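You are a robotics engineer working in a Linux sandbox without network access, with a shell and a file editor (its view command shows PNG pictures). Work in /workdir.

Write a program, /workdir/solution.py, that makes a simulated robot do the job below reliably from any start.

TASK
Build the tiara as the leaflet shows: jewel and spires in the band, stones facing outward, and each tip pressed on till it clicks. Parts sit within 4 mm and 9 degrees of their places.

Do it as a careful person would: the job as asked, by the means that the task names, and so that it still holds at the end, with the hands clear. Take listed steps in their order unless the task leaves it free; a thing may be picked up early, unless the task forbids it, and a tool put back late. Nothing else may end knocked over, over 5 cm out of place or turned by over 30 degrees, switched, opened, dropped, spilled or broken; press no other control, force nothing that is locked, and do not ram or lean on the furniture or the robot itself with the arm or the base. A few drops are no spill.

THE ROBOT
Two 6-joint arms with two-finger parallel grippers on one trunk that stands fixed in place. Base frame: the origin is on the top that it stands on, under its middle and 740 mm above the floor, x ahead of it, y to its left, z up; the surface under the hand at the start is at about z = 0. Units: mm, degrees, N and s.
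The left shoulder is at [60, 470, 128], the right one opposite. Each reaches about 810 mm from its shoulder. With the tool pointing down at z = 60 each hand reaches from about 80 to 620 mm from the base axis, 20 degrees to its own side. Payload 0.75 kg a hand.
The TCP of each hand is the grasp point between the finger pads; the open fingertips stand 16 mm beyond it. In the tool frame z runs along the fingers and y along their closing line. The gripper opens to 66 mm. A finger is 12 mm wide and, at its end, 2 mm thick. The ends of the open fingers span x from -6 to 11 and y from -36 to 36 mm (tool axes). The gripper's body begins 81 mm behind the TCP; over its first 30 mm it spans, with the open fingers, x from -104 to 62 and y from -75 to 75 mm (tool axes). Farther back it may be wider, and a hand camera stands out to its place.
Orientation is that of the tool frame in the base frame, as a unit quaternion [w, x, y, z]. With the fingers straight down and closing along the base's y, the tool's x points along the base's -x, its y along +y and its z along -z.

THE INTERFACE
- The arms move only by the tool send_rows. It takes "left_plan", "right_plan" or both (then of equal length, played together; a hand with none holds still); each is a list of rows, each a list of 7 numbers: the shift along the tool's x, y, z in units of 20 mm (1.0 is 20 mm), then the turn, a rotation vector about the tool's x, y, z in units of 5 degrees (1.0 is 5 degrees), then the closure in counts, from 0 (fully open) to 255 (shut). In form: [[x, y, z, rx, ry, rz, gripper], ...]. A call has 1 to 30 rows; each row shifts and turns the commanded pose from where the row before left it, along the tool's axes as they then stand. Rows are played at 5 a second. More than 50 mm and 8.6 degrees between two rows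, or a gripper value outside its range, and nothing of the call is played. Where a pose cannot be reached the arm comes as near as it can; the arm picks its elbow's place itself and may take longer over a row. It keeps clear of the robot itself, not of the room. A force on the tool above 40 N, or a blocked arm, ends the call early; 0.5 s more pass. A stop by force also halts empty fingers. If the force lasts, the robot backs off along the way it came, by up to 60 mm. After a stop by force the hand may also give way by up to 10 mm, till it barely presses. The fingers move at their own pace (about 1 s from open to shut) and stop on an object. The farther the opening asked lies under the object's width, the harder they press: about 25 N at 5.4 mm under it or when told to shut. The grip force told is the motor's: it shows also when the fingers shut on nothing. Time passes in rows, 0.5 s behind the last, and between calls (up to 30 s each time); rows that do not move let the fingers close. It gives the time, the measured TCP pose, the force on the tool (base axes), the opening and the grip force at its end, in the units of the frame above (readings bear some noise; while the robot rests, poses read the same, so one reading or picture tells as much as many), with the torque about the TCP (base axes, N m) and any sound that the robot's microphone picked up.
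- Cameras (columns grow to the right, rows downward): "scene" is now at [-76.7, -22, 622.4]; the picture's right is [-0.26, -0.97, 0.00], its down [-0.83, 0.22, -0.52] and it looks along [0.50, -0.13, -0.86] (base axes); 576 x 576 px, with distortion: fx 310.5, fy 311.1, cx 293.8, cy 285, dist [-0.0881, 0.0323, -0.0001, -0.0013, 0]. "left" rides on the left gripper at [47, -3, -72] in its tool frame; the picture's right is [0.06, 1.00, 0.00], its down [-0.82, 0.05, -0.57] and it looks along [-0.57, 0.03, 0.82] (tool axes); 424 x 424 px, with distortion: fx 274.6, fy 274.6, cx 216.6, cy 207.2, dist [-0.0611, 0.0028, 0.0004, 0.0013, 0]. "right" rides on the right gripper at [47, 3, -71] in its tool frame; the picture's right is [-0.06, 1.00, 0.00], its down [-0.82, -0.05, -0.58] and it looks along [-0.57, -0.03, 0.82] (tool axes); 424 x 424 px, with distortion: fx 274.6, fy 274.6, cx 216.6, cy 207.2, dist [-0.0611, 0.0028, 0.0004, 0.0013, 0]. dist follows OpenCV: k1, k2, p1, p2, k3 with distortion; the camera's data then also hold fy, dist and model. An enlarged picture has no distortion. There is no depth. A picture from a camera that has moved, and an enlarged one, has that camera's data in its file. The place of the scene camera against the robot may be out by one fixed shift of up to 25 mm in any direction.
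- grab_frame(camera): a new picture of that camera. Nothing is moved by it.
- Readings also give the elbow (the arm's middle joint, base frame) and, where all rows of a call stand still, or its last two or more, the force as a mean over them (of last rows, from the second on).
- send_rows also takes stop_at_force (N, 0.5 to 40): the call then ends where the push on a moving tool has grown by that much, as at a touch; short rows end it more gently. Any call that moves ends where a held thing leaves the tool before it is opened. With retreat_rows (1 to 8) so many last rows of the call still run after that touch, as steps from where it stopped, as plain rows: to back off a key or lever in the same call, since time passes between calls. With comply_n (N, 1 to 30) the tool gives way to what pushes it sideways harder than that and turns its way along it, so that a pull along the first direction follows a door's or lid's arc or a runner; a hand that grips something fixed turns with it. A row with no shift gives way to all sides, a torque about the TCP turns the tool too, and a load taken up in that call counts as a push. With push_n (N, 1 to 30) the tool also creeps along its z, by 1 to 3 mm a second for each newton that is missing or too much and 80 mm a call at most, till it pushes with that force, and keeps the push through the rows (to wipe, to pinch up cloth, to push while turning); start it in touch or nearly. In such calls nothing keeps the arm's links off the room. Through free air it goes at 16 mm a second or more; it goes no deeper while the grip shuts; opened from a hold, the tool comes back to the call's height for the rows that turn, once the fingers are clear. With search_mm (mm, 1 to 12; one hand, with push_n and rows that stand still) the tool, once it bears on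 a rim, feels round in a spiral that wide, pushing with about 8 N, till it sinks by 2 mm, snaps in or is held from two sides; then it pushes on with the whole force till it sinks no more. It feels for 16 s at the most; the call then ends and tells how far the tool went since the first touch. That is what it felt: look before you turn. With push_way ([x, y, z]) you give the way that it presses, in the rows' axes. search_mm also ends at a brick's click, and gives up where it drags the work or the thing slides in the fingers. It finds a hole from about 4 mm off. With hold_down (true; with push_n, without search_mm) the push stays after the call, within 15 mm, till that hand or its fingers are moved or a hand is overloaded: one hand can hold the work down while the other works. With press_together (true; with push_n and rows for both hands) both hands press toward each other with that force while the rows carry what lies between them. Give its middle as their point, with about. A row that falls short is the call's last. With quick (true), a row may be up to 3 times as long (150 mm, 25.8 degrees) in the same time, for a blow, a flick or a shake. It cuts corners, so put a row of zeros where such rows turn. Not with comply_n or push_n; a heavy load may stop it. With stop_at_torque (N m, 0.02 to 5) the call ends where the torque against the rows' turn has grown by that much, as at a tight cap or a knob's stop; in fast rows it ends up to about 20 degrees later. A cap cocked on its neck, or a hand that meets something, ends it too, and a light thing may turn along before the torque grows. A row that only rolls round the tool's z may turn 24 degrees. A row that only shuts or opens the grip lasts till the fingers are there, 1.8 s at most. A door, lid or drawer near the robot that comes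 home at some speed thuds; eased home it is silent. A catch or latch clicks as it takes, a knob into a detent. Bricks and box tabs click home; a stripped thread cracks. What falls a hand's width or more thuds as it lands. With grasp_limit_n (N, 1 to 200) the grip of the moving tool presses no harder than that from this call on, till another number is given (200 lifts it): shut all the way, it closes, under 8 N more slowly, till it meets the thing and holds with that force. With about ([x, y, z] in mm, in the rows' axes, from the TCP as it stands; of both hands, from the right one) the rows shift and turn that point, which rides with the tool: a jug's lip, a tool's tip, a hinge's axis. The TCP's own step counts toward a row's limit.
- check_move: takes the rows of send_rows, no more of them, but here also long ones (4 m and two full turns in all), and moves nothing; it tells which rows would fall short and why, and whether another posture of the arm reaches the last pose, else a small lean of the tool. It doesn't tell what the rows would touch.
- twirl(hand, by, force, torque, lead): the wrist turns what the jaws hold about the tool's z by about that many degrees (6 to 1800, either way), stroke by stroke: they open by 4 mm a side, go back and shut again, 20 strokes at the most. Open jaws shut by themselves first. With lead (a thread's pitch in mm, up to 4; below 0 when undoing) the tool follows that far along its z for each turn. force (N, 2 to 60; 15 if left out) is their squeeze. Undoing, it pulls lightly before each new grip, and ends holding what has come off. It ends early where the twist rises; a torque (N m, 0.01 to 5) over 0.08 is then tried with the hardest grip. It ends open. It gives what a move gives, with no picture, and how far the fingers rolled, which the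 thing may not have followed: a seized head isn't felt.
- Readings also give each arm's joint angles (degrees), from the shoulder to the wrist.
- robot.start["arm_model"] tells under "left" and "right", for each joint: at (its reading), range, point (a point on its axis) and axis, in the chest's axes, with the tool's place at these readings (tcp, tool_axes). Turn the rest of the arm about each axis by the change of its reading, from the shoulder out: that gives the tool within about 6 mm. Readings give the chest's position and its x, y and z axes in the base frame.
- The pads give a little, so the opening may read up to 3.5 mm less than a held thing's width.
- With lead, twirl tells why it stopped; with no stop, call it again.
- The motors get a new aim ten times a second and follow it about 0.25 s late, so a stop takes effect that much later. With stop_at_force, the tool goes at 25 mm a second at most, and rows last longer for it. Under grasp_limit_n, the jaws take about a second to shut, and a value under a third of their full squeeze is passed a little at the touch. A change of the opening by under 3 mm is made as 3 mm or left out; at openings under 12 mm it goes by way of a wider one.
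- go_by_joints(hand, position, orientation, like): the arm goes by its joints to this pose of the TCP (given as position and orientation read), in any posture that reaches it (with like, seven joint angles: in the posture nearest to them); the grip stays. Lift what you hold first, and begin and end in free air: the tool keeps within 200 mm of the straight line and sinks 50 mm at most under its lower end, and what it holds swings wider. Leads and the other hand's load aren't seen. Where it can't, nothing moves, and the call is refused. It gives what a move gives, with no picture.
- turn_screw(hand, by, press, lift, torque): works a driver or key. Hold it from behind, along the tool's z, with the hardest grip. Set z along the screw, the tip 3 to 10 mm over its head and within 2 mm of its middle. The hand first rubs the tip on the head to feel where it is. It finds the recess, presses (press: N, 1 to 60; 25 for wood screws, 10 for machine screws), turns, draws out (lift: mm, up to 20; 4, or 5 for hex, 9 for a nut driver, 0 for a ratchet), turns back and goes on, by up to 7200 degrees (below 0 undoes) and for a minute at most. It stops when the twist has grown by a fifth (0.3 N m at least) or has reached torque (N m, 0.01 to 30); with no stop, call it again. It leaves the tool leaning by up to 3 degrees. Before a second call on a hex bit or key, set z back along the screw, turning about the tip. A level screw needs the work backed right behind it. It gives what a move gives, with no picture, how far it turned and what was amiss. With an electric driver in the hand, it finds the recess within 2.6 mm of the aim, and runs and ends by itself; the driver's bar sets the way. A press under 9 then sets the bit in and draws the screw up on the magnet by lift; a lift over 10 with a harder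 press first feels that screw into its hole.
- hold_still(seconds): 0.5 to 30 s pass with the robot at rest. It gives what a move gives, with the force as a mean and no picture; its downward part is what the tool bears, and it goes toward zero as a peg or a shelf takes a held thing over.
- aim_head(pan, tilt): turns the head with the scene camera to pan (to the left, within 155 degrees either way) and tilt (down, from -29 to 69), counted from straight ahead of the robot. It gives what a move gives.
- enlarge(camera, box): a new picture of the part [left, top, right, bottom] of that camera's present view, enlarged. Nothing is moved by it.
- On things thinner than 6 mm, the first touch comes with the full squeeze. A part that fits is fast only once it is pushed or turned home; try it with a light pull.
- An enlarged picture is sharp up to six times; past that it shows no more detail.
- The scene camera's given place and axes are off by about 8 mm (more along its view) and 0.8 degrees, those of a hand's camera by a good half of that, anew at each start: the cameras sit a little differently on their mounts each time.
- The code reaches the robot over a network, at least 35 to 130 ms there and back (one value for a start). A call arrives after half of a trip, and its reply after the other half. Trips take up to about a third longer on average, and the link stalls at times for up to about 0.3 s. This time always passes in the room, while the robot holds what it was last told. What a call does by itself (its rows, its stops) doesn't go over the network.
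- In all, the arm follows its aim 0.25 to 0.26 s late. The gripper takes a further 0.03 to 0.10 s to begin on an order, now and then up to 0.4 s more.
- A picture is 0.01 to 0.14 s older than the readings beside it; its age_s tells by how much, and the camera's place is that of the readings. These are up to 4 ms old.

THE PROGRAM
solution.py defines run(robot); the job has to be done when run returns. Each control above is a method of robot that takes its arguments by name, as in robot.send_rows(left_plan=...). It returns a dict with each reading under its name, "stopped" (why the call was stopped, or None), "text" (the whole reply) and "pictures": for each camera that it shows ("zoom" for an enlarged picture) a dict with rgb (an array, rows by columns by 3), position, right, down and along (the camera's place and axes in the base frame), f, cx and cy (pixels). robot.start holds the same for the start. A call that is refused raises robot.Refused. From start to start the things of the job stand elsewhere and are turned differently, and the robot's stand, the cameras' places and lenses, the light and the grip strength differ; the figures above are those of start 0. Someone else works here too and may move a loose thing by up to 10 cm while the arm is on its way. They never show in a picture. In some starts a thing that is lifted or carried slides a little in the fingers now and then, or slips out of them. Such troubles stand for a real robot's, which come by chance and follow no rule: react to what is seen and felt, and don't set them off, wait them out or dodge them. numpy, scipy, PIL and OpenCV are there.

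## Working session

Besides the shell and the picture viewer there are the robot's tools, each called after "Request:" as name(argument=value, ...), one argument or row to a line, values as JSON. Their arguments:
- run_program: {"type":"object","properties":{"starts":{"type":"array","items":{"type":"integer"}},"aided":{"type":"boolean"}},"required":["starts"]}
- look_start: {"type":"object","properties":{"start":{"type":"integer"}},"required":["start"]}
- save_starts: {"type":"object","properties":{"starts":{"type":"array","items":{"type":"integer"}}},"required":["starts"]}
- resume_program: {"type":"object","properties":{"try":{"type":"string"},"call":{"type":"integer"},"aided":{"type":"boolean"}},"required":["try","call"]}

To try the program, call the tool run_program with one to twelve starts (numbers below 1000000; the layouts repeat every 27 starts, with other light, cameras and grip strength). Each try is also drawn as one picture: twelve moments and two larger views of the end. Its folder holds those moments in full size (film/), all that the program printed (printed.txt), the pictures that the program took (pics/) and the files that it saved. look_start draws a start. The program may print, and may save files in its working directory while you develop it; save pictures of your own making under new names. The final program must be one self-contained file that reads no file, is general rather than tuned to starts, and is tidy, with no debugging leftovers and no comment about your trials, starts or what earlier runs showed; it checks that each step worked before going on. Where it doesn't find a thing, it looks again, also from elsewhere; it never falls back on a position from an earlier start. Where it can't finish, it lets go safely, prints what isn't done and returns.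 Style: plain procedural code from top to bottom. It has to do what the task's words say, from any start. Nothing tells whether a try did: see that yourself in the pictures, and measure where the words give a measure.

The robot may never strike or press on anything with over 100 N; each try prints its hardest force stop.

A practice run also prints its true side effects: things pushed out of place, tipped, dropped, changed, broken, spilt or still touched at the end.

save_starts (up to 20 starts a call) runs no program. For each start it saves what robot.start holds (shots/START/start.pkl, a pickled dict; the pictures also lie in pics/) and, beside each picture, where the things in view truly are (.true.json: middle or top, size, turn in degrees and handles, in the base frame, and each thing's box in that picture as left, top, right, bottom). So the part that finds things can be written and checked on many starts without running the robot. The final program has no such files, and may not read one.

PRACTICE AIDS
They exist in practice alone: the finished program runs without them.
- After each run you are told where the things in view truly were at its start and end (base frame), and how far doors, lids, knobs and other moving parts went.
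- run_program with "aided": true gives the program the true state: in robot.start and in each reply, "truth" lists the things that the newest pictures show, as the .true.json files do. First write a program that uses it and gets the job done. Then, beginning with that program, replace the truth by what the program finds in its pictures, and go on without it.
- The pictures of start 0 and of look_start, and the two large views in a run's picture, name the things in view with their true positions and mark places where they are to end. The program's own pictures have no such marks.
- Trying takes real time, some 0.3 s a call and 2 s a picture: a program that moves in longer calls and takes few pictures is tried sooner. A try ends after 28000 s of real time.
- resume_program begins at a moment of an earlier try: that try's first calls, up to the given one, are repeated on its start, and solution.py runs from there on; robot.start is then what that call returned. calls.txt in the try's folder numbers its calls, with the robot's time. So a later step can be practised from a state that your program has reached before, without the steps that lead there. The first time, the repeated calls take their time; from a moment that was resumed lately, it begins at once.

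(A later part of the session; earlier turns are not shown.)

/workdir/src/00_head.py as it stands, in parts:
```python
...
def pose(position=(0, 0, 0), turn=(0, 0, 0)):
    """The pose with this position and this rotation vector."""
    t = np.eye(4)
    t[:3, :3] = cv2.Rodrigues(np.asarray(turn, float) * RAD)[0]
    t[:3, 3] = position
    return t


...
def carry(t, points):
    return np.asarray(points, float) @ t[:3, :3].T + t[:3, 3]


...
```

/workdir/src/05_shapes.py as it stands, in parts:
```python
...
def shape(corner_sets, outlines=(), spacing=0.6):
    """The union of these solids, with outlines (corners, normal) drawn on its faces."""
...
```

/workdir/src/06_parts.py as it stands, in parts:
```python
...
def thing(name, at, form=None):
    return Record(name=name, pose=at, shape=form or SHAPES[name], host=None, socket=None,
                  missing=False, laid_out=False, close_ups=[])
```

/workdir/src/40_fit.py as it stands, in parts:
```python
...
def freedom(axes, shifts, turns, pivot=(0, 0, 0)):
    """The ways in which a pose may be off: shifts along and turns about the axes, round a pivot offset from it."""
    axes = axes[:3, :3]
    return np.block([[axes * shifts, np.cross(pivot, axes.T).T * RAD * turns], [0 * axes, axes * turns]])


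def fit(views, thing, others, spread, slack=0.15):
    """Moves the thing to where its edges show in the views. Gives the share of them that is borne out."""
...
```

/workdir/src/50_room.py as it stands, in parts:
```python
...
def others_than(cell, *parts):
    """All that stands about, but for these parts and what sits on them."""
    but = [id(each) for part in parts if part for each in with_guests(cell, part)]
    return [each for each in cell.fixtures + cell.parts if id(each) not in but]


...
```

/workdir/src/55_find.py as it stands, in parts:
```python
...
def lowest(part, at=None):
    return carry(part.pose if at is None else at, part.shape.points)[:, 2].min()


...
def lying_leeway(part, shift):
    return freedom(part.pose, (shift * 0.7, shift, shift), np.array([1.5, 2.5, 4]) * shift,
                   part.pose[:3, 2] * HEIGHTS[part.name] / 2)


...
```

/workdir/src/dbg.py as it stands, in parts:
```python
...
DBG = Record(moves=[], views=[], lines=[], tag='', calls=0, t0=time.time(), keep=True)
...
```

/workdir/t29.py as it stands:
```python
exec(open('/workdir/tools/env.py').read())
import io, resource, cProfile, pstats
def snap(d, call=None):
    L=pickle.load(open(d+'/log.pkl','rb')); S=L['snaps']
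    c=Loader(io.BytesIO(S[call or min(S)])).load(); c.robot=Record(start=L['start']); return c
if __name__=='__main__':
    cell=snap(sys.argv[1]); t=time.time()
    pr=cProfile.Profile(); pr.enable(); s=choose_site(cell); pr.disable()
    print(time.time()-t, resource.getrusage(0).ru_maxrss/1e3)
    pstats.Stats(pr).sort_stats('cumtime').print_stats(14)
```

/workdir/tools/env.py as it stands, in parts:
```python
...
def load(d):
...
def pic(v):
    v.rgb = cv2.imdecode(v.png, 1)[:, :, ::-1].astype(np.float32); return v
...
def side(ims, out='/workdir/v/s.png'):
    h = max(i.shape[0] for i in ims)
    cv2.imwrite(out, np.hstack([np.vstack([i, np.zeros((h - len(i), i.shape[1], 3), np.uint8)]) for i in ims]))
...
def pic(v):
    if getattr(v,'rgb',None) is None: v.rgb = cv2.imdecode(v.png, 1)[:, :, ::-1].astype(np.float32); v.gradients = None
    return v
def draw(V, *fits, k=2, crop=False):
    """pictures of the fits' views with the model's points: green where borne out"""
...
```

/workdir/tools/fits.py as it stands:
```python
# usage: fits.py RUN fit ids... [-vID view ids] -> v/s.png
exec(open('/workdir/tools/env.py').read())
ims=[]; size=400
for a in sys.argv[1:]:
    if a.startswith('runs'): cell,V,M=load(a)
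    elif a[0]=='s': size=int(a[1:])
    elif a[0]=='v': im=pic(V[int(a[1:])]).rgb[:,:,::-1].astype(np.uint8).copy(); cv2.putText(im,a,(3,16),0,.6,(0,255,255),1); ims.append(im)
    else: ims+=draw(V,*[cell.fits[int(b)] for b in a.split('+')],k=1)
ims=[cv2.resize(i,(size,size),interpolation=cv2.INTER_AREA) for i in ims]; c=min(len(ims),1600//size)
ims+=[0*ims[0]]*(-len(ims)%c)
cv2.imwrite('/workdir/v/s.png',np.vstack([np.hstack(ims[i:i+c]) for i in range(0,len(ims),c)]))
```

```bash
cd /workdir; export OMP_NUM_THREADS=1; grep -nE "SITE|PLAN|TROUBLE|LACK|SITS|LYING" runs/026_start75/notes.txt | cut -c1-170 | head -24; awk 'NR>=140 && NR<=215' runs/026_start75/notes.txt | grep -vE "cal |home_in" | cut -c1-190 | head -60
```

```text
148:[114 v78] SITE [ 291.41 -154.78    8.1 ] -165.0 5.551062951971671
149:[114 v78] PLAN pearl tip right ease 5.0 opening 24 lean [14, 14] [ 211.27 -194.17    8.04] [ 397.3 -343.8    8. ]
158:[135 v81] PLAN crystal tip right ease 4.8 opening 24 lean [30, 30] [ 207.99 -221.4    15.83] [ 328.3  -393.8    14.92]
165:[155 v84] PLAN band right ease 5.0 opening 26 lean [0, 0] [ 431.48 -163.34    8.28] [ 291.41 -154.78    8.1 ]
173:[181 v91] PLAN front jewel right ease 4.5 opening 22 lean [14, 14] [164.42  85.71  10.22] [ 213.01 -175.36   12.39]
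199:[219 v106] SITS False [ 0.  0.  0. -0.  0. -0.]
200:[219 v106] TROUBLE the front jewel does not sit in its socket
280:[294 v177] LACK ['front jewel'] [0, 0]
422:[389 v235] LACK ['front jewel'] [0, 0]
423:[389 v235] TROUBLE no front jewel is within reach
499:[462 v306] LACK ['front jewel'] [0, 0]
629:[557 v364] LACK ['front jewel'] [0, 0]
630:[557 v364] TROUBLE no front jewel is within reach
706:[630 v435] LACK ['front jewel'] [0, 0]
836:[725 v493] LACK ['front jewel'] [0, 0]
837:[725 v493] PLAN tallest spire right ease 3.7 opening 16 lean [25, 24] [167.41 133.06   9.58] [ 221.73 -172.65   12.66]
857:[756 v505] SITS True [ 0.07  0.46 -0.27  0.06 -0.23  0.23]
858:[756 v505] PLAN tall spire right ease 4.2 opening 16 lean [24, 25] [300.66  79.28  10.32] [ 233.6  -197.22   12.84]
878:[787 v517] SITS True [ 0.37 -0.31 -0.53  0.27 -0.25  0.21]
879:[787 v517] PLAN tall spire left ease 4.1 opening 16 lean [34, 35] [302.24 125.18  10.18] [ 219.58 -144.86   12.95]
913:[840 v536] SITS True [-0.24  0.85 -0.19  0.09 -0.02 -0.2 ]
914:[840 v536] PLAN medium spire right ease 5.0 opening 16 lean [24, 25] [231.    78.26  10.72] [ 254.53 -215.77   12.95]
935:[879 v549] SITS True [ 0.13  0.4  -0.32  0.52 -0.26  0.24]
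936:[879 v549] PLAN medium spire right ease 3.3 opening 16 lean [0, 0] [228.07  35.65  10.59] [ 228.59 -117.97   12.9 ]
[114 v78] rests 82 crystal tip [(90, -112, 58, 0.44), (89, -107, 1, 0.26), (90, -176, -6, 0.21), (149, -128, -7, 0.22), (148, -94, -10, 0.2)]
[114 v78] tip 0.34 0.35 crystal tip [ 401. -235.   16.]
[114 v78] rests 83 pearl tip [(90, 93, 6, 0.26), (89, -88, -2, 0.25), (1, 153, -3, 0.24), (89, 177, -3, 0.24), (95, 91, -9, 0.26)]
[114 v78] tip 0.32 0.22 pearl tip [ 207.5 -305.5   16. ]
[114 v78] rests 84 pearl tip [(87, -90, 120, 0.46), (86, -90, 23, 0.35), (90, 93, 14, 0.28), (0, 140, 8, 0.27), (15, 165, 1, 0.31)]
[114 v78] tip 0.31 0.26 pearl tip [209. -82.  16.]
[114 v78] rests 85 pearl tip [(90, 93, -1, 0.25), (89, -3, -4, 0.24), (0, 169, -4, 0.24), (89, 177, -6, 0.23), (89, -7, -15, 0.22)]
[114 v78] tip 0.30 0.21 pearl tip [ 206.  -380.5   16. ]
[114 v78] SITE [ 291.41 -154.78    8.1 ] -165.0 5.551062951971671
[114 v78] PLAN pearl tip right ease 5.0 opening 24 lean [14, 14] [ 211.27 -194.17    8.04] [ 397.3 -343.8    8. ]
[120 v81] again 0.80 crystal tip [ 218.25 -222.13   16.  ] [ 216.99 -224.24   14.86]
[120 v81] rests 86 crystal tip [(90, -15, 112, 0.49), (90, -15, 111, 0.49), (89, -15, 89, 0.49), (89, -15, 87, 0.49), (11, 46, 25, 0.38)]
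[120 v81] again 0.64 pearl tip [ 211.25 -194.13   16.  ] [ 211.25 -194.13   17.04]
[120 v81] rests 87 pearl tip [(0, -35, 202, 0.75), (1, -35, 161, 0.75), (83, 147, 58, 0.4), (89, 147, 57, 0.37), (179, -159, 49, 0.33)]
[127 v81] at grasp err [-0.14  0.53 -0.06 -0.03  0.07 -0.11] F [ 3.5  5.6 -4.1] w 23.9 0.0 q [  53.    9.  121.   17.   56. -124.]
[128 v81] shut err [-0.65  0.78  0.46  0.2   0.14 -0.22] F [4.2 5.7 0.1] w 12.7 31.2 q [  53.    8.  121.   17.   55. -124.]
[133 v81] put down err [-0.63  0.13  0.38 -0.03  0.31  0.03] F [-3.2  0.1  6.2] w 12.7 32.4 q [  17.   20.  104.    8.   68. -154.]
[135 v81] PLAN crystal tip right ease 4.8 opening 24 lean [30, 30] [ 207.99 -221.4    15.83] [ 328.3  -393.8    14.92]
[143 v84] again 0.89 crystal tip [ 217.67 -224.76   16.  ] [ 216.67 -223.76   15.8 ]
[143 v84] rests 88 crystal tip [(89, -15, 131, 0.49), (89, -14, 114, 0.46), (88, -15, 107, 0.49), (88, -15, 106, 0.49), (90, 79, 17, 0.29)]
[147 v84] at grasp err [-0.87  0.38  0.03  0.28  0.11 -0.31] F [0.3 1.6 4.6] w 23.6 0.0 q [ 40.  13. 121.  26.  65.  39.]
[148 v84] shut err [-1.13  0.3  -0.27  0.21  0.15 -0.21] F [0.1 1.  2.1] w 12.7 32.5 q [ 40.  13. 121.  26.  65.  39.]
[153 v84] put down err [-1.29 -0.21  0.52  0.02  0.51 -0.  ] F [-9.9 -0.6  5. ] w 12.7 31.8 q [ 11.  21. 109.   5.  79.   8.]
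[155 v84] PLAN band right ease 5.0 opening 26 lean [0, 0] [ 431.48 -163.34    8.28] [ 291.41 -154.78    8.1 ]
[162 v87] fit 89 band views [84, 85, 86] n [579, 511, 365] score 0.43 moved [ 0.01  0.87  0.23  0.16 -0.23  0.04] slack 0.71
[165 v87] at grasp err [ 0.21  0.2  -0.07 -0.09  0.06 -0.08] F [-0.2  0.2  2.9] w 25.7 0.1 q [ 43.  21. 101.  -0.  57. -70.]
[166 v87] shut err [-0.13  0.4  -0.64 -0.08  0.2  -0.04] F [-2.1  0.7  4.7] w 8.7 32.0 q [ 43.  21. 101.  -0.  57. -70.]
[171 v87] put down err [ 0.2   0.83  0.58 -0.02  0.09  0.15] F [0.8 2.1 7.5] w 8.7 31.8 q [ 54.   6. 123.  -0.  49. -97.]
[181 v91] fit 90 band views [88, 89, 90] n [554, 556, 580] score 0.37 moved [ 0.11  0.33  0.2  -0.06  0.05 -0.08] slack 0.39
[181 v91] PLAN front jewel right ease 4.5 opening 22 lean [14, 14] [164.42  85.71  10.22] [ 213.01 -175.36   12.39]
[187 v94] fit 91 front jewel views [91, 92, 93] n [167, 232, 0] score 0.47 moved [ 0.34 -0.18  0.1  -0.49 -0.48 -0.12] slack 0.12
[192 v94] at grasp err [ 0.38 -0.08  0.5  -0.15 -0.02 -0.02] F [ 0.9 -1.2 -3.8] w 22.0 0.1 q [80. 37. 69. -1. 57. -8.]
[193 v94] shut err [ 0.46  0.51  1.32 -0.05 -0.31  0.16] F [ 0.8  3.9 -0.3] w 7.8 32.2 q [80. 37. 69. -1. 57. -8.]
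[200 v97] fit 92 band views [94, 95, 96] n [576, 326, 298] score 0.43 moved [-0.19  0.25  0.24  0.02  0.01 -0.09] slack 0.39
[200 v97] fit 93 front jewel views [94, 95, 96] n [244, 201, 205] score 0.43 moved [-0.18  1.48  0.27  1.09 -0.22 -0.28] slack 0.01
[200 v97] fit 94 front jewel views [94, 95, 96] n [242, 201, 205] score 0.43 moved [-0.19  1.5   0.29  1.15 -0.22 -0.27] slack 0.01
[200 v97] fit 95 front jewel views [94, 95, 96] n [244, 201, 206] score 0.43 moved [-0.19  1.51  4.18  1.12 -0.23 -0.27] slack 0.01
[200 v97] fit 96 front jewel views [94, 95, 96] n [249, 223, 217] score 0.14 moved [-3.48  3.41  0.29  1.46  5.82 -2.8 ] slack 0.00
[200 v97] line up 0 [-3.05 -0.01 18.59] tilt 0.8
[208 v100] fit 97 band views [97, 98, 99] n [575, 307, 307] score 0.42 moved [ 0.13 -0.16  0.02  0.    0.    0.01] slack 0.28
[208 v100] fit 98 front jewel views [97, 98, 99] n [245, 244, 204] score 0.40 moved [ 0.27 -0.26  0.07 -0.38 -0.12 -0.46] slack 0.01
[208 v100] fit 99 front jewel views [97, 98, 99] n [245, 244, 204] score 0.40 moved [ 0.29 -0.35  0.   -0.63 -0.13 -0.56] slack 0.01
[208 v100] fit 100 front jewel views [97, 98, 99] n [246, 245, 203] score 0.39 moved [ 0.28 -0.37  3.79 -0.77 -0.14 -0.66] slack 0.02
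[208 v100] line up 1 [ 0.09 -1.71 16.69] tilt 0.8
[212 v103] fit 101 band views [100, 101, 102] n [571, 310, 307] score 0.42 moved [-0.13  0.07  0.02  0.    0.   -0.04] slack 0.36
[212 v103] fit 102 front jewel views [100, 101, 102] n [245, 214, 205] score 0.42 moved [-0.19  0.42  0.19  0.16 -0.05 -0.08] slack 0.01
[212 v103] fit 103 front jewel views [100, 101, 102] n [245, 213, 205] score 0.42 moved [-0.2   0.44  0.22  0.18 -0.06 -0.08] slack 0.01
[212 v103] fit 104 front jewel views [100, 101, 102] n [249, 217, 207] score 0.41 moved [-0.2   0.46  3.89 -0.04 -0.08 -0.09] slack 0.01
[212 v103] line up 2 [-0.22 -0.06 16.71] tilt 0.3
[213 v103] entered err [-1.29 -1.01  7.   -0.12  0.35  0.19] F [-2.8 -1.   0.9] w 7.8 32.1 q [ 56.  -1. 126.  15.  45. -61.]
[214 v103] down 0 err [-0.52  0.19  0.14  0.12  0.22  0.28] F [0.5 0.5 4.3] w 7.8 31.8 q [ 56.   0. 127.  16.  44. -62.]
[219 v106] fit 105 front jewel views [103, 104, 105] n [222, 229, 183] score 0.10 moved [ 0.1   1.25 -0.3  -1.47  0.7  -1.11] slack 0.27
[219 v106] SITS False [ 0.  0.  0. -0.  0. -0.]
[219 v106] TROUBLE the front jewel does not sit in its socket
[248 v131] fit 106 band views [128, 129, 130] n [546, 551, 545] score 0.37 moved [ 0.15 -0.23 -0.06 -0.07  0.02  0.11] slack 0.19
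[251 v134] fit 107 front jewel views [131, 132, 133] n [215, 240, 235] score 0.08 moved [-1.04  1.17 -0.49 -0.   -2.59 -0.07] slack 0.19
[254 v137] fit 108 tallest spire views [134, 135, 136] n [0, 420, 427] score 0.60 moved [-0.28 -0.06 -0.21 -0.03  0.09  0.03] slack 0.18
[257 v140] fit 109 tall spire views [137, 138, 139] n [367, 283, 366] score 0.56 moved [ 0.18  0.16 -0.09  0.12  0.   -0.12] slack 0.35
[260 v143] fit 110 tall spire views [140, 141, 142] n [295, 366, 367] score 0.56 moved [ 0.16 -0.06 -0.02  0.01 -0.15  0.08] slack 0.63
[263 v146] fit 111 medium spire views [143, 144, 145] n [314, 316, 318] score 0.57 moved [-0.04 -0.08  0.11 -0.06  0.06 -0.04] slack 0.35
```

View /workdir/runs/026_start75/film.png

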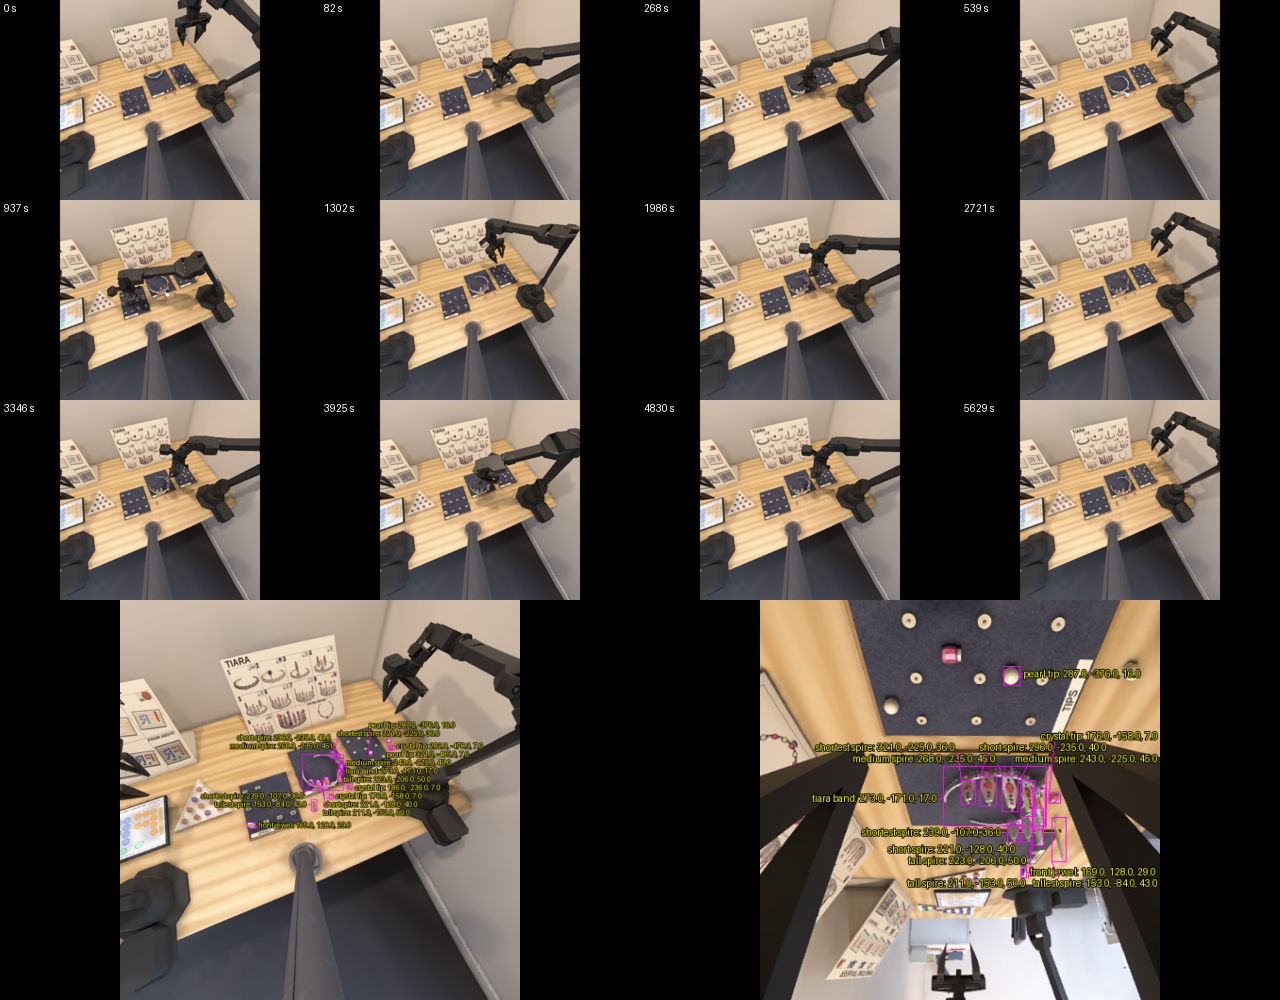

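```bash
cd /workdir; export OMP_NUM_THREADS=1; python tools/fits.py runs/026_start75 s320 101+102 105 v128 v129 v130 v133 v106 v107 v108 v177 v178; awk 'NR>=216 && NR<=424' runs/026_start75/notes.txt | grep -E "jewel|likely|STANDING" | cut -c1-150 | head -50
```

```text
[281 v164] fit 117 front jewel views [161, 162, 163] n [167, 243, 241] score 0.10 moved [ 1.1   1.98  0.07 -0.98 -2.52 -0.76] slack 0.14
[281 v164] STANDING front jewel 0 0.10 [0.1]
[284 v167] fit 118 front jewel views [164, 165, 166] n [227, 251, 237] score 0.07 moved [-0.3  -0.07 -0.03  0.78 -2.66  0.14] slack 0.09
[284 v167] STANDING front jewel 0 0.07 [0.07]
[284 v167] likely 0.85 [ 196 -182    0] 184.0
[284 v167] likely 0.62 [ 180 -182    0] 0.0
[284 v167] likely 0.51 [ 2 90  0] 16.0
[284 v167] likely 0.51 [ 14 102   0] 264.0
[287 v170] fit 119 front jewel views [167, 168, 169] n [225, 272, 228] score 0.32 moved [ -0.4   -1.02   0.92   0.7  -11.13  -4.12] slack 0.08
[287 v170] fit 120 front jewel views [167, 168, 169] n [225, 275, 231] score 0.33 moved [-0.04 -0.32  0.1   0.02 -0.24 -0.78] slack 0.06
[287 v170] fit 121 front jewel views [167, 168, 169] n [238, 256, 272] score 0.09 moved [-4.68  7.77 -3.99 -5.95 -6.84 -6.54] slack 0.14
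[287 v170] fit 122 front jewel views [167, 168, 169] n [235, 258, 273] score 0.09 moved [-0.23  0.48 -0.19  0.03 -0.15 -0.61] slack 0.03
[287 v170] fit 123 front jewel views [167, 168, 169] n [214, 271, 223] score 0.23 moved [ -0.12   0.31   5.44   0.   -10.36  -1.04] slack 0.17
[287 v170] fit 124 front jewel views [167, 168, 169] n [213, 274, 228] score 0.24 moved [-0.17 -0.64  0.45  0.49 -0.81 -1.47] slack 0.11
[287 v170] fit 125 front jewel views [167, 168, 169] n [225, 265, 272] score 0.09 moved [ -3.76  -3.13  -3.31 -12.24  -8.58   5.36] slack 0.17
[287 v170] fit 126 front jewel views [167, 168, 169] n [225, 262, 273] score 0.09 moved [ 0.03 -0.04  0.02  0.13 -0.07  0.26] slack 0.15
[290 v173] fit 127 front jewel views [170, 171, 172] n [269, 263, 294] score 0.34 moved [  2.94   4.04  -4.73   0.79 -11.26  -7.93] slack 0.20
[290 v173] fit 128 front jewel views [170, 171, 172] n [268, 265, 294] score 0.35 moved [ 0.06  0.19 -0.02  0.01 -0.06 -0.42] slack 0.18
[290 v173] fit 129 front jewel views [170, 171, 172] n [209, 224, 279] score 0.14 moved [ 1.08 -2.15 -2.49 20.14 -8.32 -8.74] slack 0.12
[290 v173] fit 130 front jewel views [170, 171, 172] n [188, 224, 276] score 0.16 moved [-0.33  0.09 -0.14  0.54 -0.6  -0.91] slack 0.07
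[290 v173] fit 131 front jewel views [170, 171, 172] n [256, 282, 290] score 0.20 moved [ 2.92  1.01  0.15 10.24 -7.77 -0.92] slack 0.32
[290 v173] fit 132 front jewel views [170, 171, 172] n [258, 282, 290] score 0.21 moved [ 0.15  0.07  0.07  0.07 -0.   -0.25] slack 0.39
[290 v173] fit 133 front jewel views [170, 171, 172] n [186, 225, 241] score 0.12 moved [-0.7   6.56 -0.97  4.74 -2.92  1.37] slack 0.08
[290 v173] fit 134 front jewel views [170, 171, 172] n [186, 225, 223] score 0.13 moved [-0.02  0.08 -0.05  0.33  0.11  0.04] slack 0.07
[292 v175] fit 135 front jewel views [173, 174] n [132, 279] score 0.02 moved [ 3.41 -1.35 -2.3   5.42  3.4   1.03] slack 0.05
[292 v175] fit 136 front jewel views [173, 174] n [134, 279] score 0.02 moved [ 0.22 -0.09 -0.27  0.42 -0.27  0.14] slack 0.02
[292 v175] fit 137 front jewel views [173, 174] n [104, 289] score 0.00 moved [ 0.98 -0.31 -0.23 -0.3   0.44 -0.53] slack 0.01
[292 v175] fit 138 front jewel views [173, 174] n [104, 289] score 0.00 moved [ 0.05 -0.06 -0.02 -0.02  0.03 -0.07] slack 0.00
[292 v175] fit 139 front jewel views [173, 174] n [126, 296] score 0.01 moved [ 1.36  0.08 -0.23  4.46  0.58  1.15] slack 0.01
[292 v175] fit 140 front jewel views [173, 174] n [128, 296] score 0.01 moved [ 0.11  0.05 -0.05  0.7  -0.    0.15] slack 0.01
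[292 v175] fit 141 front jewel views [173, 174] n [105, 289] score 0.01 moved [ 1.37 -0.03 -0.72  1.35  1.58 -0.58] slack 0.01
[292 v175] fit 142 front jewel views [173, 174] n [105, 289] score 0.01 moved [ 0.03  0.02 -0.03  0.15  0.09 -0.02] slack 0.01
[294 v177] fit 143 front jewel views [175, 176] n [214, 290] score 0.02 moved [ 0.1  -0.91  0.13  6.24  2.04 -0.23] slack 0.03
[294 v177] fit 144 front jewel views [175, 176] n [212, 290] score 0.02 moved [-0.15 -0.19  0.04  0.55  0.38 -0.08] slack 0.02
[294 v177] fit 145 front jewel views [175, 176] n [257, 278] score 0.05 moved [ 0.32 -1.75 -4.32  5.45 -2.02 -2.75] slack 0.05
[294 v177] fit 146 front jewel views [175, 176] n [257, 295] score 0.05 moved [ 0.13 -0.16 -0.51  0.52 -1.38  0.06] slack 0.04
[294 v177] fit 147 front jewel views [175, 176] n [211, 289] score 0.02 moved [ 2.52 -1.92 -0.96  1.37 -0.53 -2.64] slack 0.03
[294 v177] fit 148 front jewel views [175, 176] n [210, 289] score 0.02 moved [ 0.09 -0.16  0.    0.13 -0.43 -0.25] slack 0.01
[294 v177] fit 149 front jewel views [175, 176] n [259, 278] score 0.06 moved [ 0.64 -1.42 -3.81  5.36 -4.04 -2.88] slack 0.03
[294 v177] fit 150 front jewel views [175, 176] n [252, 296] score 0.06 moved [ 0.05 -0.13 -0.15 -0.35 -1.32 -0.  ] slack 0.03
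[294 v177] LACK ['front jewel'] [0, 0]
[354 v200] fit 164 front jewel views [197, 198, 199] n [225, 238, 237] score 0.12 moved [-1.22  0.61 -0.05  0.38 -1.1   2.12] slack 0.22
[380 v226] fit 174 front jewel views [224, 225] n [141, 242] score 0.15 moved [-1.6   2.33 -0.06 -1.12 -0.67  0.11] slack 0.10
[380 v226] STANDING front jewel 0 0.15 [0.15]
[383 v229] fit 175 front jewel views [226, 227, 228] n [225, 237, 237] score 0.12 moved [-1.    0.68 -0.08  0.32 -1.58  2.22] slack 0.21
[383 v229] STANDING front jewel 0 0.12 [0.12]
[383 v229] likely 0.72 [ 196 -182    0] 184.0
[383 v229] likely 0.68 [ 24 208   0] 96.0
[383 v229] likely 0.51 [ 182 -190    0] 48.0
[383 v229] likely 0.50 [ 12 100   0] 256.0
```

View /workdir/v/s.png

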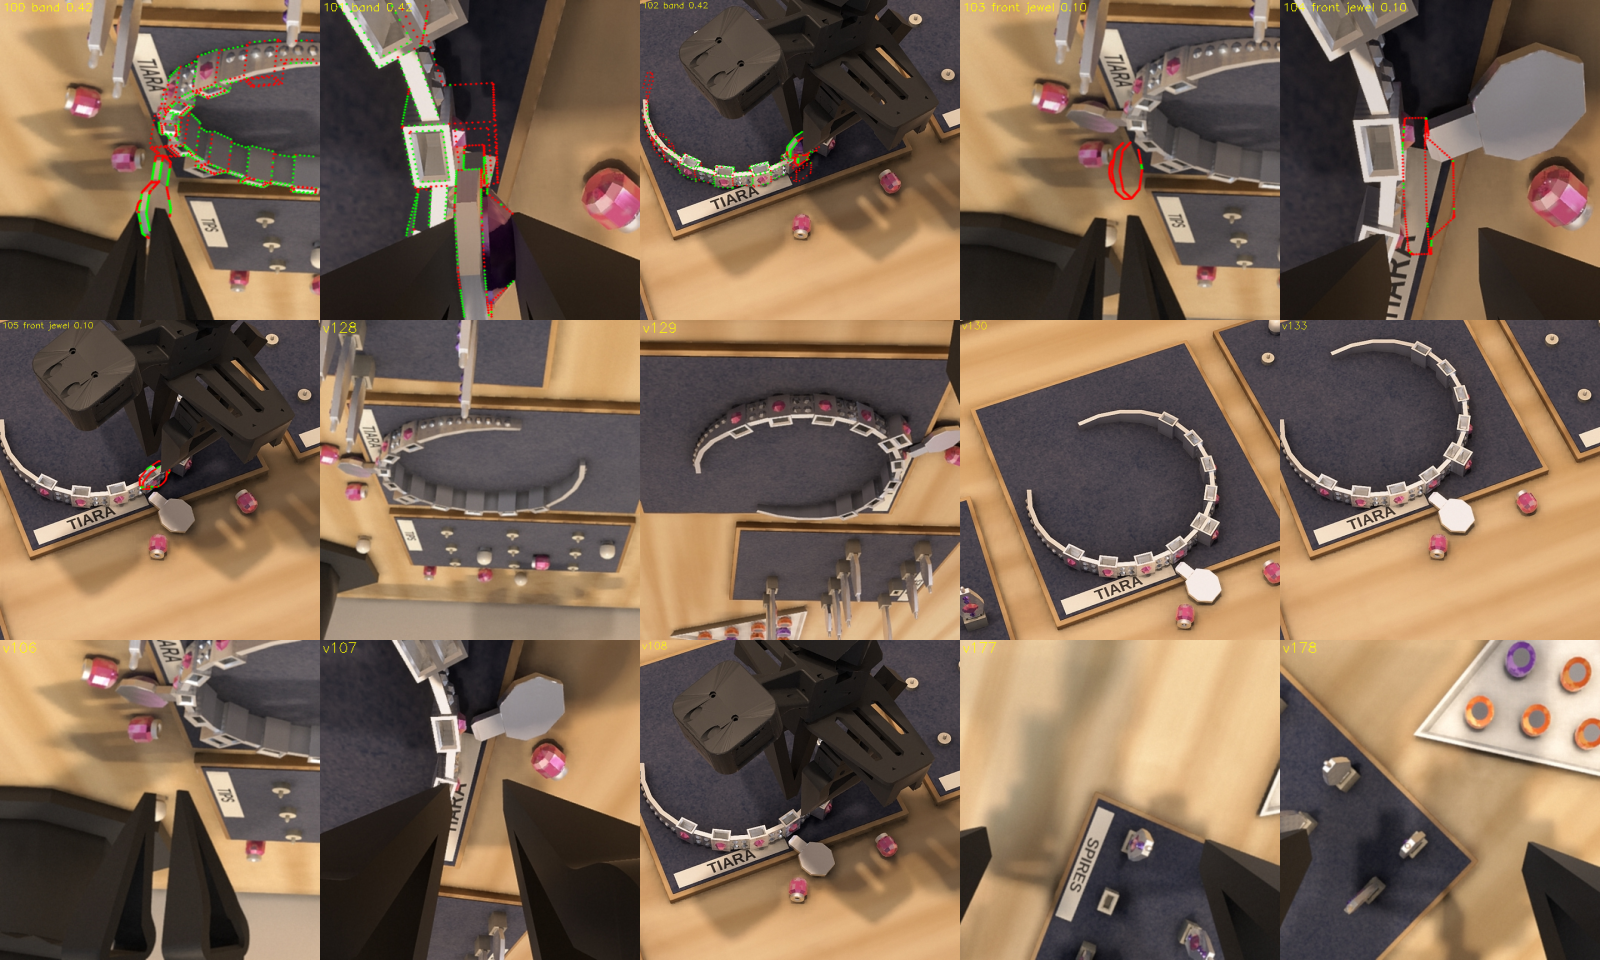

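```bash
cd /workdir; export OMP_NUM_THREADS=1; grep -E "fit [0-9]+ band|likely" runs/026_start75/notes.txt | head -12 | cut -c1-170; cat > t33.py <<'E'
exec(open('/workdir/t29.py').read().split("if __name__")[0])
for d in sorted(glob.glob('runs/026*')+glob.glob('runs/025*')):
    if not os.path.exists(d+'/log.pkl'): continue
    c,V,M=load(d)
    F=[f for f in c.fits if f['name']=='band']
    first=max(F[:10],key=lambda f:f['fitness'].mean())
    out=[]
    for f in [first]+F[10:12]:
        views=[pic(V[i]) for i in f['views']]
        known=[] if f is first else c.fixtures
        sc=[]
        for turn in (0,-22,22):
            t=thing('band',f['pose']@pose(turn=Z*turn)); s=fit(views,t,known,freedom(t.pose,(1,1,.3),(.3,.3,1)),0.3); sc.append(s)
        out.append('%.3f %+.3f %+.3f'%(sc[0],sc[1]-sc[0],sc[2]-sc[0]))
    print(d[5:],' | '.join(out),flush=True)
E
python t33.py
```

```text
[81 v45] likely 0.62 [ 435 -166    0] 130.0
[84 v48] fit 2 band views [45, 46, 47] n [540, 514, 563] score 0.28 moved [-3.92  2.59 -0.47  0.28  2.3   5.95] slack 0.39
[84 v48] fit 3 band views [45, 46, 47] n [540, 514, 563] score 0.29 moved [-0.11 -0.    0.14  0.02  0.04 -0.07] slack 0.42
[84 v48] fit 4 band views [45, 46, 47] n [526, 504, 566] score 0.19 moved [-3.1   2.12  0.47 -0.31  0.97  5.72] slack 0.15
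[84 v48] fit 5 band views [45, 46, 47] n [526, 504, 566] score 0.19 moved [-0.14  0.07  0.09  0.03  0.07  0.07] slack 0.12
[84 v48] fit 6 band views [45, 46, 47] n [535, 514, 564] score 0.21 moved [-3.22  2.26  0.57 -0.1   1.21  5.75] slack 0.10
[84 v48] fit 7 band views [45, 46, 47] n [534, 514, 564] score 0.21 moved [ 0.03  0.07  0.02 -0.08 -0.1   0.  ] slack 0.12
[84 v48] fit 8 band views [45, 46, 47] n [523, 482, 570] score 0.25 moved [-4.18  2.33 -0.35 -0.15  2.17  5.64] slack 0.29
[84 v48] fit 9 band views [45, 46, 47] n [523, 485, 571] score 0.26 moved [ 0.01  0.23 -0.03  0.31  0.13  0.15] slack 0.34
[84 v48] fit 10 band views [45, 46, 47] n [542, 521, 564] score 0.33 moved [-3.5   2.51  1.42 -0.48  0.58  5.96] slack 0.38
[84 v48] fit 11 band views [45, 46, 47] n [543, 522, 564] score 0.36 moved [-0.02  0.15  0.46  0.45 -0.24  0.06] slack 0.54
[162 v87] fit 89 band views [84, 85, 86] n [579, 511, 365] score 0.43 moved [ 0.01  0.87  0.23  0.16 -0.23  0.04] slack 0.71
025_start45 0.449 -0.079 -0.064 | 0.518 -0.080 -0.070 | 0.467 -0.075 -0.068
025_start46 0.480 -0.082 -0.075 | 0.560 -0.076 -0.070 | 0.478 -0.075 -0.077
025_start47 0.446 -0.061 -0.067 | 0.538 -0.071 -0.054 | 0.438 -0.071 -0.073
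025_start49 0.441 -0.067 -0.058 | 0.502 -0.057 -0.065 | 0.417 -0.070 -0.068
025_start50 0.454 -0.085 -0.077 | 0.566 -0.069 -0.110 | 0.451 -0.071 -0.066
025_start51 0.440 -0.067 -0.068 | 0.524 -0.065 -0.075 | 0.433 -0.079 -0.073
025_start52 0.452 -0.086 -0.076 | 0.533 -0.077 -0.081 | 0.450 -0.071 -0.066
025_start53 0.425 -0.069 -0.071 | 0.516 -0.075 -0.093 | 0.425 -0.069 -0.069
025_start55 0.472 -0.069 -0.073 | 0.514 -0.057 -0.067 | 0.456 -0.068 -0.067
025_start56 0.493 -0.072 -0.070 | 0.580 -0.087 -0.110 | 0.458 -0.069 -0.074
025_start57 0.448 -0.063 -0.048 | 0.507 -0.063 -0.048 | 0.449 -0.078 -0.068
026_start54 0.473 -0.069 -0.056 | 0.545 -0.064 -0.095 | 0.450 -0.073 -0.075
026_start58 0.477 -0.074 -0.071 | 0.562 -0.094 -0.072 | 0.469 -0.077 -0.070
026_start59 0.430 -0.074 -0.062 | 0.505 -0.057 -0.066 | 0.446 -0.071 -0.069
026_start62 0.451 -0.069 -0.059 | 0.534 -0.091 -0.059 | 0.429 -0.074 -0.074
026_start64 0.459 -0.061 -0.062 | 0.541 -0.103 -0.059 | 0.466 -0.074 -0.083
026_start67 0.449 -0.088 -0.067 | 0.478 -0.072 -0.038 | 0.437 -0.075 -0.076
026_start71 0.465 -0.084 -0.077 | 0.527 -0.070 -0.059 | 0.437 -0.068 -0.076
026_start75 0.361 -0.056 +0.078 | 0.433 -0.016 +0.096 | 0.368 -0.039 +0.081
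026_start76 0.452 -0.071 -0.059 | 0.474 -0.055 -0.046 | 0.456 -0.078 -0.075
026_start83 0.462 -0.069 -0.072 | 0.534 -0.062 -0.072 | 0.432 -0.064 -0.066
```

```bash
cd /workdir; export OMP_NUM_THREADS=1; grep -nE "PLAN|TROUBLE|LYING" runs/026_start75/notes.txt | cut -c1-150 | sed -n 17,70p; cat > t34.py <<'E'
exec(open('/workdir/t29.py').read().split("if __name__")[0])
c,V,M=load('runs/026_start75'); s=snap('runs/026_start75',389)
part=[p for p in s.parts if p.name=='front jewel'][0]; known=others_than(s,part)
f=c.fits[120]
for ids in ([167,168,169],[103,104,105,107],[167,168,169,104]):
    views=[pic(V[i]) for i in ids]
    t=thing('front jewel',f['pose']); o=[]
    for shift in (3,3,2,1,1):
        o.append('%.2f'%fit(views,t,known,lying_leeway(t,shift),0.3))
    print(ids,o,carry(t.pose,t.shape.middle),t.pose[:3,0],t.pose[:3,2],lowest(t))
side(draw(V,DBG.fits[-1],k=1)[:3]+[cv2.resize(draw(V,DBG.fits[-1],k=1)[3],(300,300))])
E
python t34.py
```

```text
1261:[1128 v728] PLAN front jewel left ease 2.6 opening 34.8 lean [28, 62] [256.22   6.79  15.  ] [165.62 131.23  10.2 ]
1283:[1165 v738] TROUBLE no front jewel is within reach
1490:[1350 v881] TROUBLE no front jewel is within reach
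1697:[1532 v1024] PLAN tall spire right ease 5.0 opening 16 lean [14, 15] [ 254.56 -213.94    7.69] [ 253.9  -215.     12.44]
1718:[1564 v1036] PLAN tall spire right ease 5.0 opening 16 lean [24, 24] [ 220.97 -170.9    18.67] [ 220.87 -171.75   12.68]
1753:[1612 v1054] PLAN medium spire right ease 4.5 opening 16 lean [14, 15] [228.67  34.09  10.43] [ 277.07 -225.32   12.49]
1780:[1655 v1069] PLAN short spire right ease 5.0 opening 16 lean [14, 15] [160.49  37.57  10.35] [ 304.17 -224.62   12.58]
1807:[1698 v1084] PLAN short spire right ease 5.0 opening 16 lean [0, 0] [226.06 -12.41  10.18] [ 227.73 -118.21   12.99]
1828:[1732 v1096] PLAN shortest spire right ease 2.8 opening 16 lean [35, 34] [232.65 127.42  10.31] [ 329.65 -214.31   12.66]
1849:[1769 v1108] PLAN shortest spire right ease 4.4 opening 16 lean [0, 0] [157.65 -11.01  10.19] [245.95 -97.01  13.11]
2035:[1977 v1256] TROUBLE no front jewel is within reach
2073:[2034 v1311] TROUBLE no front jewel is within reach
2201:[2174 v1414] TROUBLE no front jewel is within reach
2237:[2231 v1469] PLAN tall spire right ease 5.0 opening 16 lean [24, 24] [ 219.93 -170.48   19.09] [ 219.88 -170.78   12.94]
2380:[2427 v1575] TROUBLE no front jewel is within reach
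2545:[2595 v1706] TROUBLE no front jewel is within reach
2581:[2652 v1761] PLAN tall spire right ease 5.0 opening 16 lean [24, 24] [ 220.22 -165.73   18.58] [ 219.9  -165.64   12.86]
2683:[2776 v1809] TROUBLE the tall spire does not go into its slot
2901:[2994 v1979] PLAN tall spire right ease 5.0 opening 16 lean [15, 15] [ 249.42 -211.73    8.31] [ 248.68 -212.48   12.48]
3148:[3244 v2161] TROUBLE no front jewel is within reach
3371:[3456 v2334] PLAN tallest spire right ease 5.0 opening 16 lean [23, 24] [ 228.72 -192.07    5.05] [ 227.67 -194.32   12.6 ]
3398:[3492 v2349] PLAN tall spire right ease 4.8 opening 16 lean [15, 15] [ 247.07 -214.29    8.44] [ 246.88 -215.36   12.47]
3634:[3729 v2525] TROUBLE no front jewel is within reach
3851:[3938 v2695] PLAN tallest spire right ease 5.0 opening 16 lean [22, 24] [ 224.86 -194.85    9.28] [ 225.73 -196.34   12.72]
3878:[3973 v2710] PLAN tall spire right ease 4.6 opening 16 lean [15, 15] [ 244.75 -215.75    9.14] [ 244.33 -216.47   12.63]
4117:[4209 v2886] TROUBLE no front jewel is within reach
4340:[4418 v3056] PLAN tallest spire right ease 5.0 opening 16 lean [24, 24] [ 224.55 -196.62    6.86] [ 224.01 -197.89   12.62]
4361:[4453 v3068] PLAN tall spire right ease 4.7 opening 16 lean [15, 15] [ 242.72 -217.92    9.03] [ 242.51 -218.92   12.58]
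4388:[4495 v3083] TROUBLE the tall spire does not sit in its socket
4617:[4709 v3256] TROUBLE no front jewel is within reach
4885:[4925 v3433] TROUBLE no front jewel is within reach
5108:[5134 v3603] PLAN tallest spire right ease 5.0 opening 16 lean [24, 24] [ 223.99 -197.74    3.32] [ 222.86 -199.45   12.64]
5129:[5163 v3615] PLAN tall spire right ease 4.7 opening 16 lean [14, 15] [ 242.19 -219.69    8.89] [ 241.37 -220.34   12.64]
5464:[5411 v3803] TROUBLE no front jewel is within reach
5683:[5617 v3970] PLAN tallest spire right ease 5.0 opening 16 lean [22, 24] [ 221.25 -200.      6.32] [ 221.14 -201.94   12.61]
5926:[5854 v4147] TROUBLE no front jewel is within reach
6143:[6063 v4317] PLAN tallest spire right ease 5.0 opening 16 lean [22, 24] [ 219.72 -201.95    6.87] [ 219.36 -203.59   12.43]
6392:[6311 v4499] TROUBLE no front jewel is within reach
6617:[6523 v4672] PLAN tallest spire right ease 5.0 opening 16 lean [24, 24] [ 219.24 -204.4     5.28] [ 218.19 -205.4    12.49]
6638:[6552 v4684] PLAN tall spire right ease 5.0 opening 16 lean [16, 15] [ 238.01 -223.76    7.67] [ 237.8  -224.9    12.42]
6671:[6598 v4702] TROUBLE the tall spire does not sit in its socket
[167, 168, 169] ['0.34', '0.36', '0.36', '0.36', '0.36'] [ 196.13 -182.38    7.32] [ 0.2   0.   -0.98] [-0.97  0.11 -0.2 ] 0.5113707658178477
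[103, 104, 105, 107] ['0.27', '0.30', '0.31', '0.32', '0.33'] [ 195.5  -183.78    7.34] [ 0.18 -0.   -0.98] [-0.95  0.27 -0.18] 0.7498778101179493
[167, 168, 169, 104] ['0.28', '0.30', '0.32', '0.33', '0.33'] [ 195.91 -182.76    7.37] [ 0.2  -0.   -0.98] [-0.97  0.16 -0.2 ] 0.5148918965488534
```

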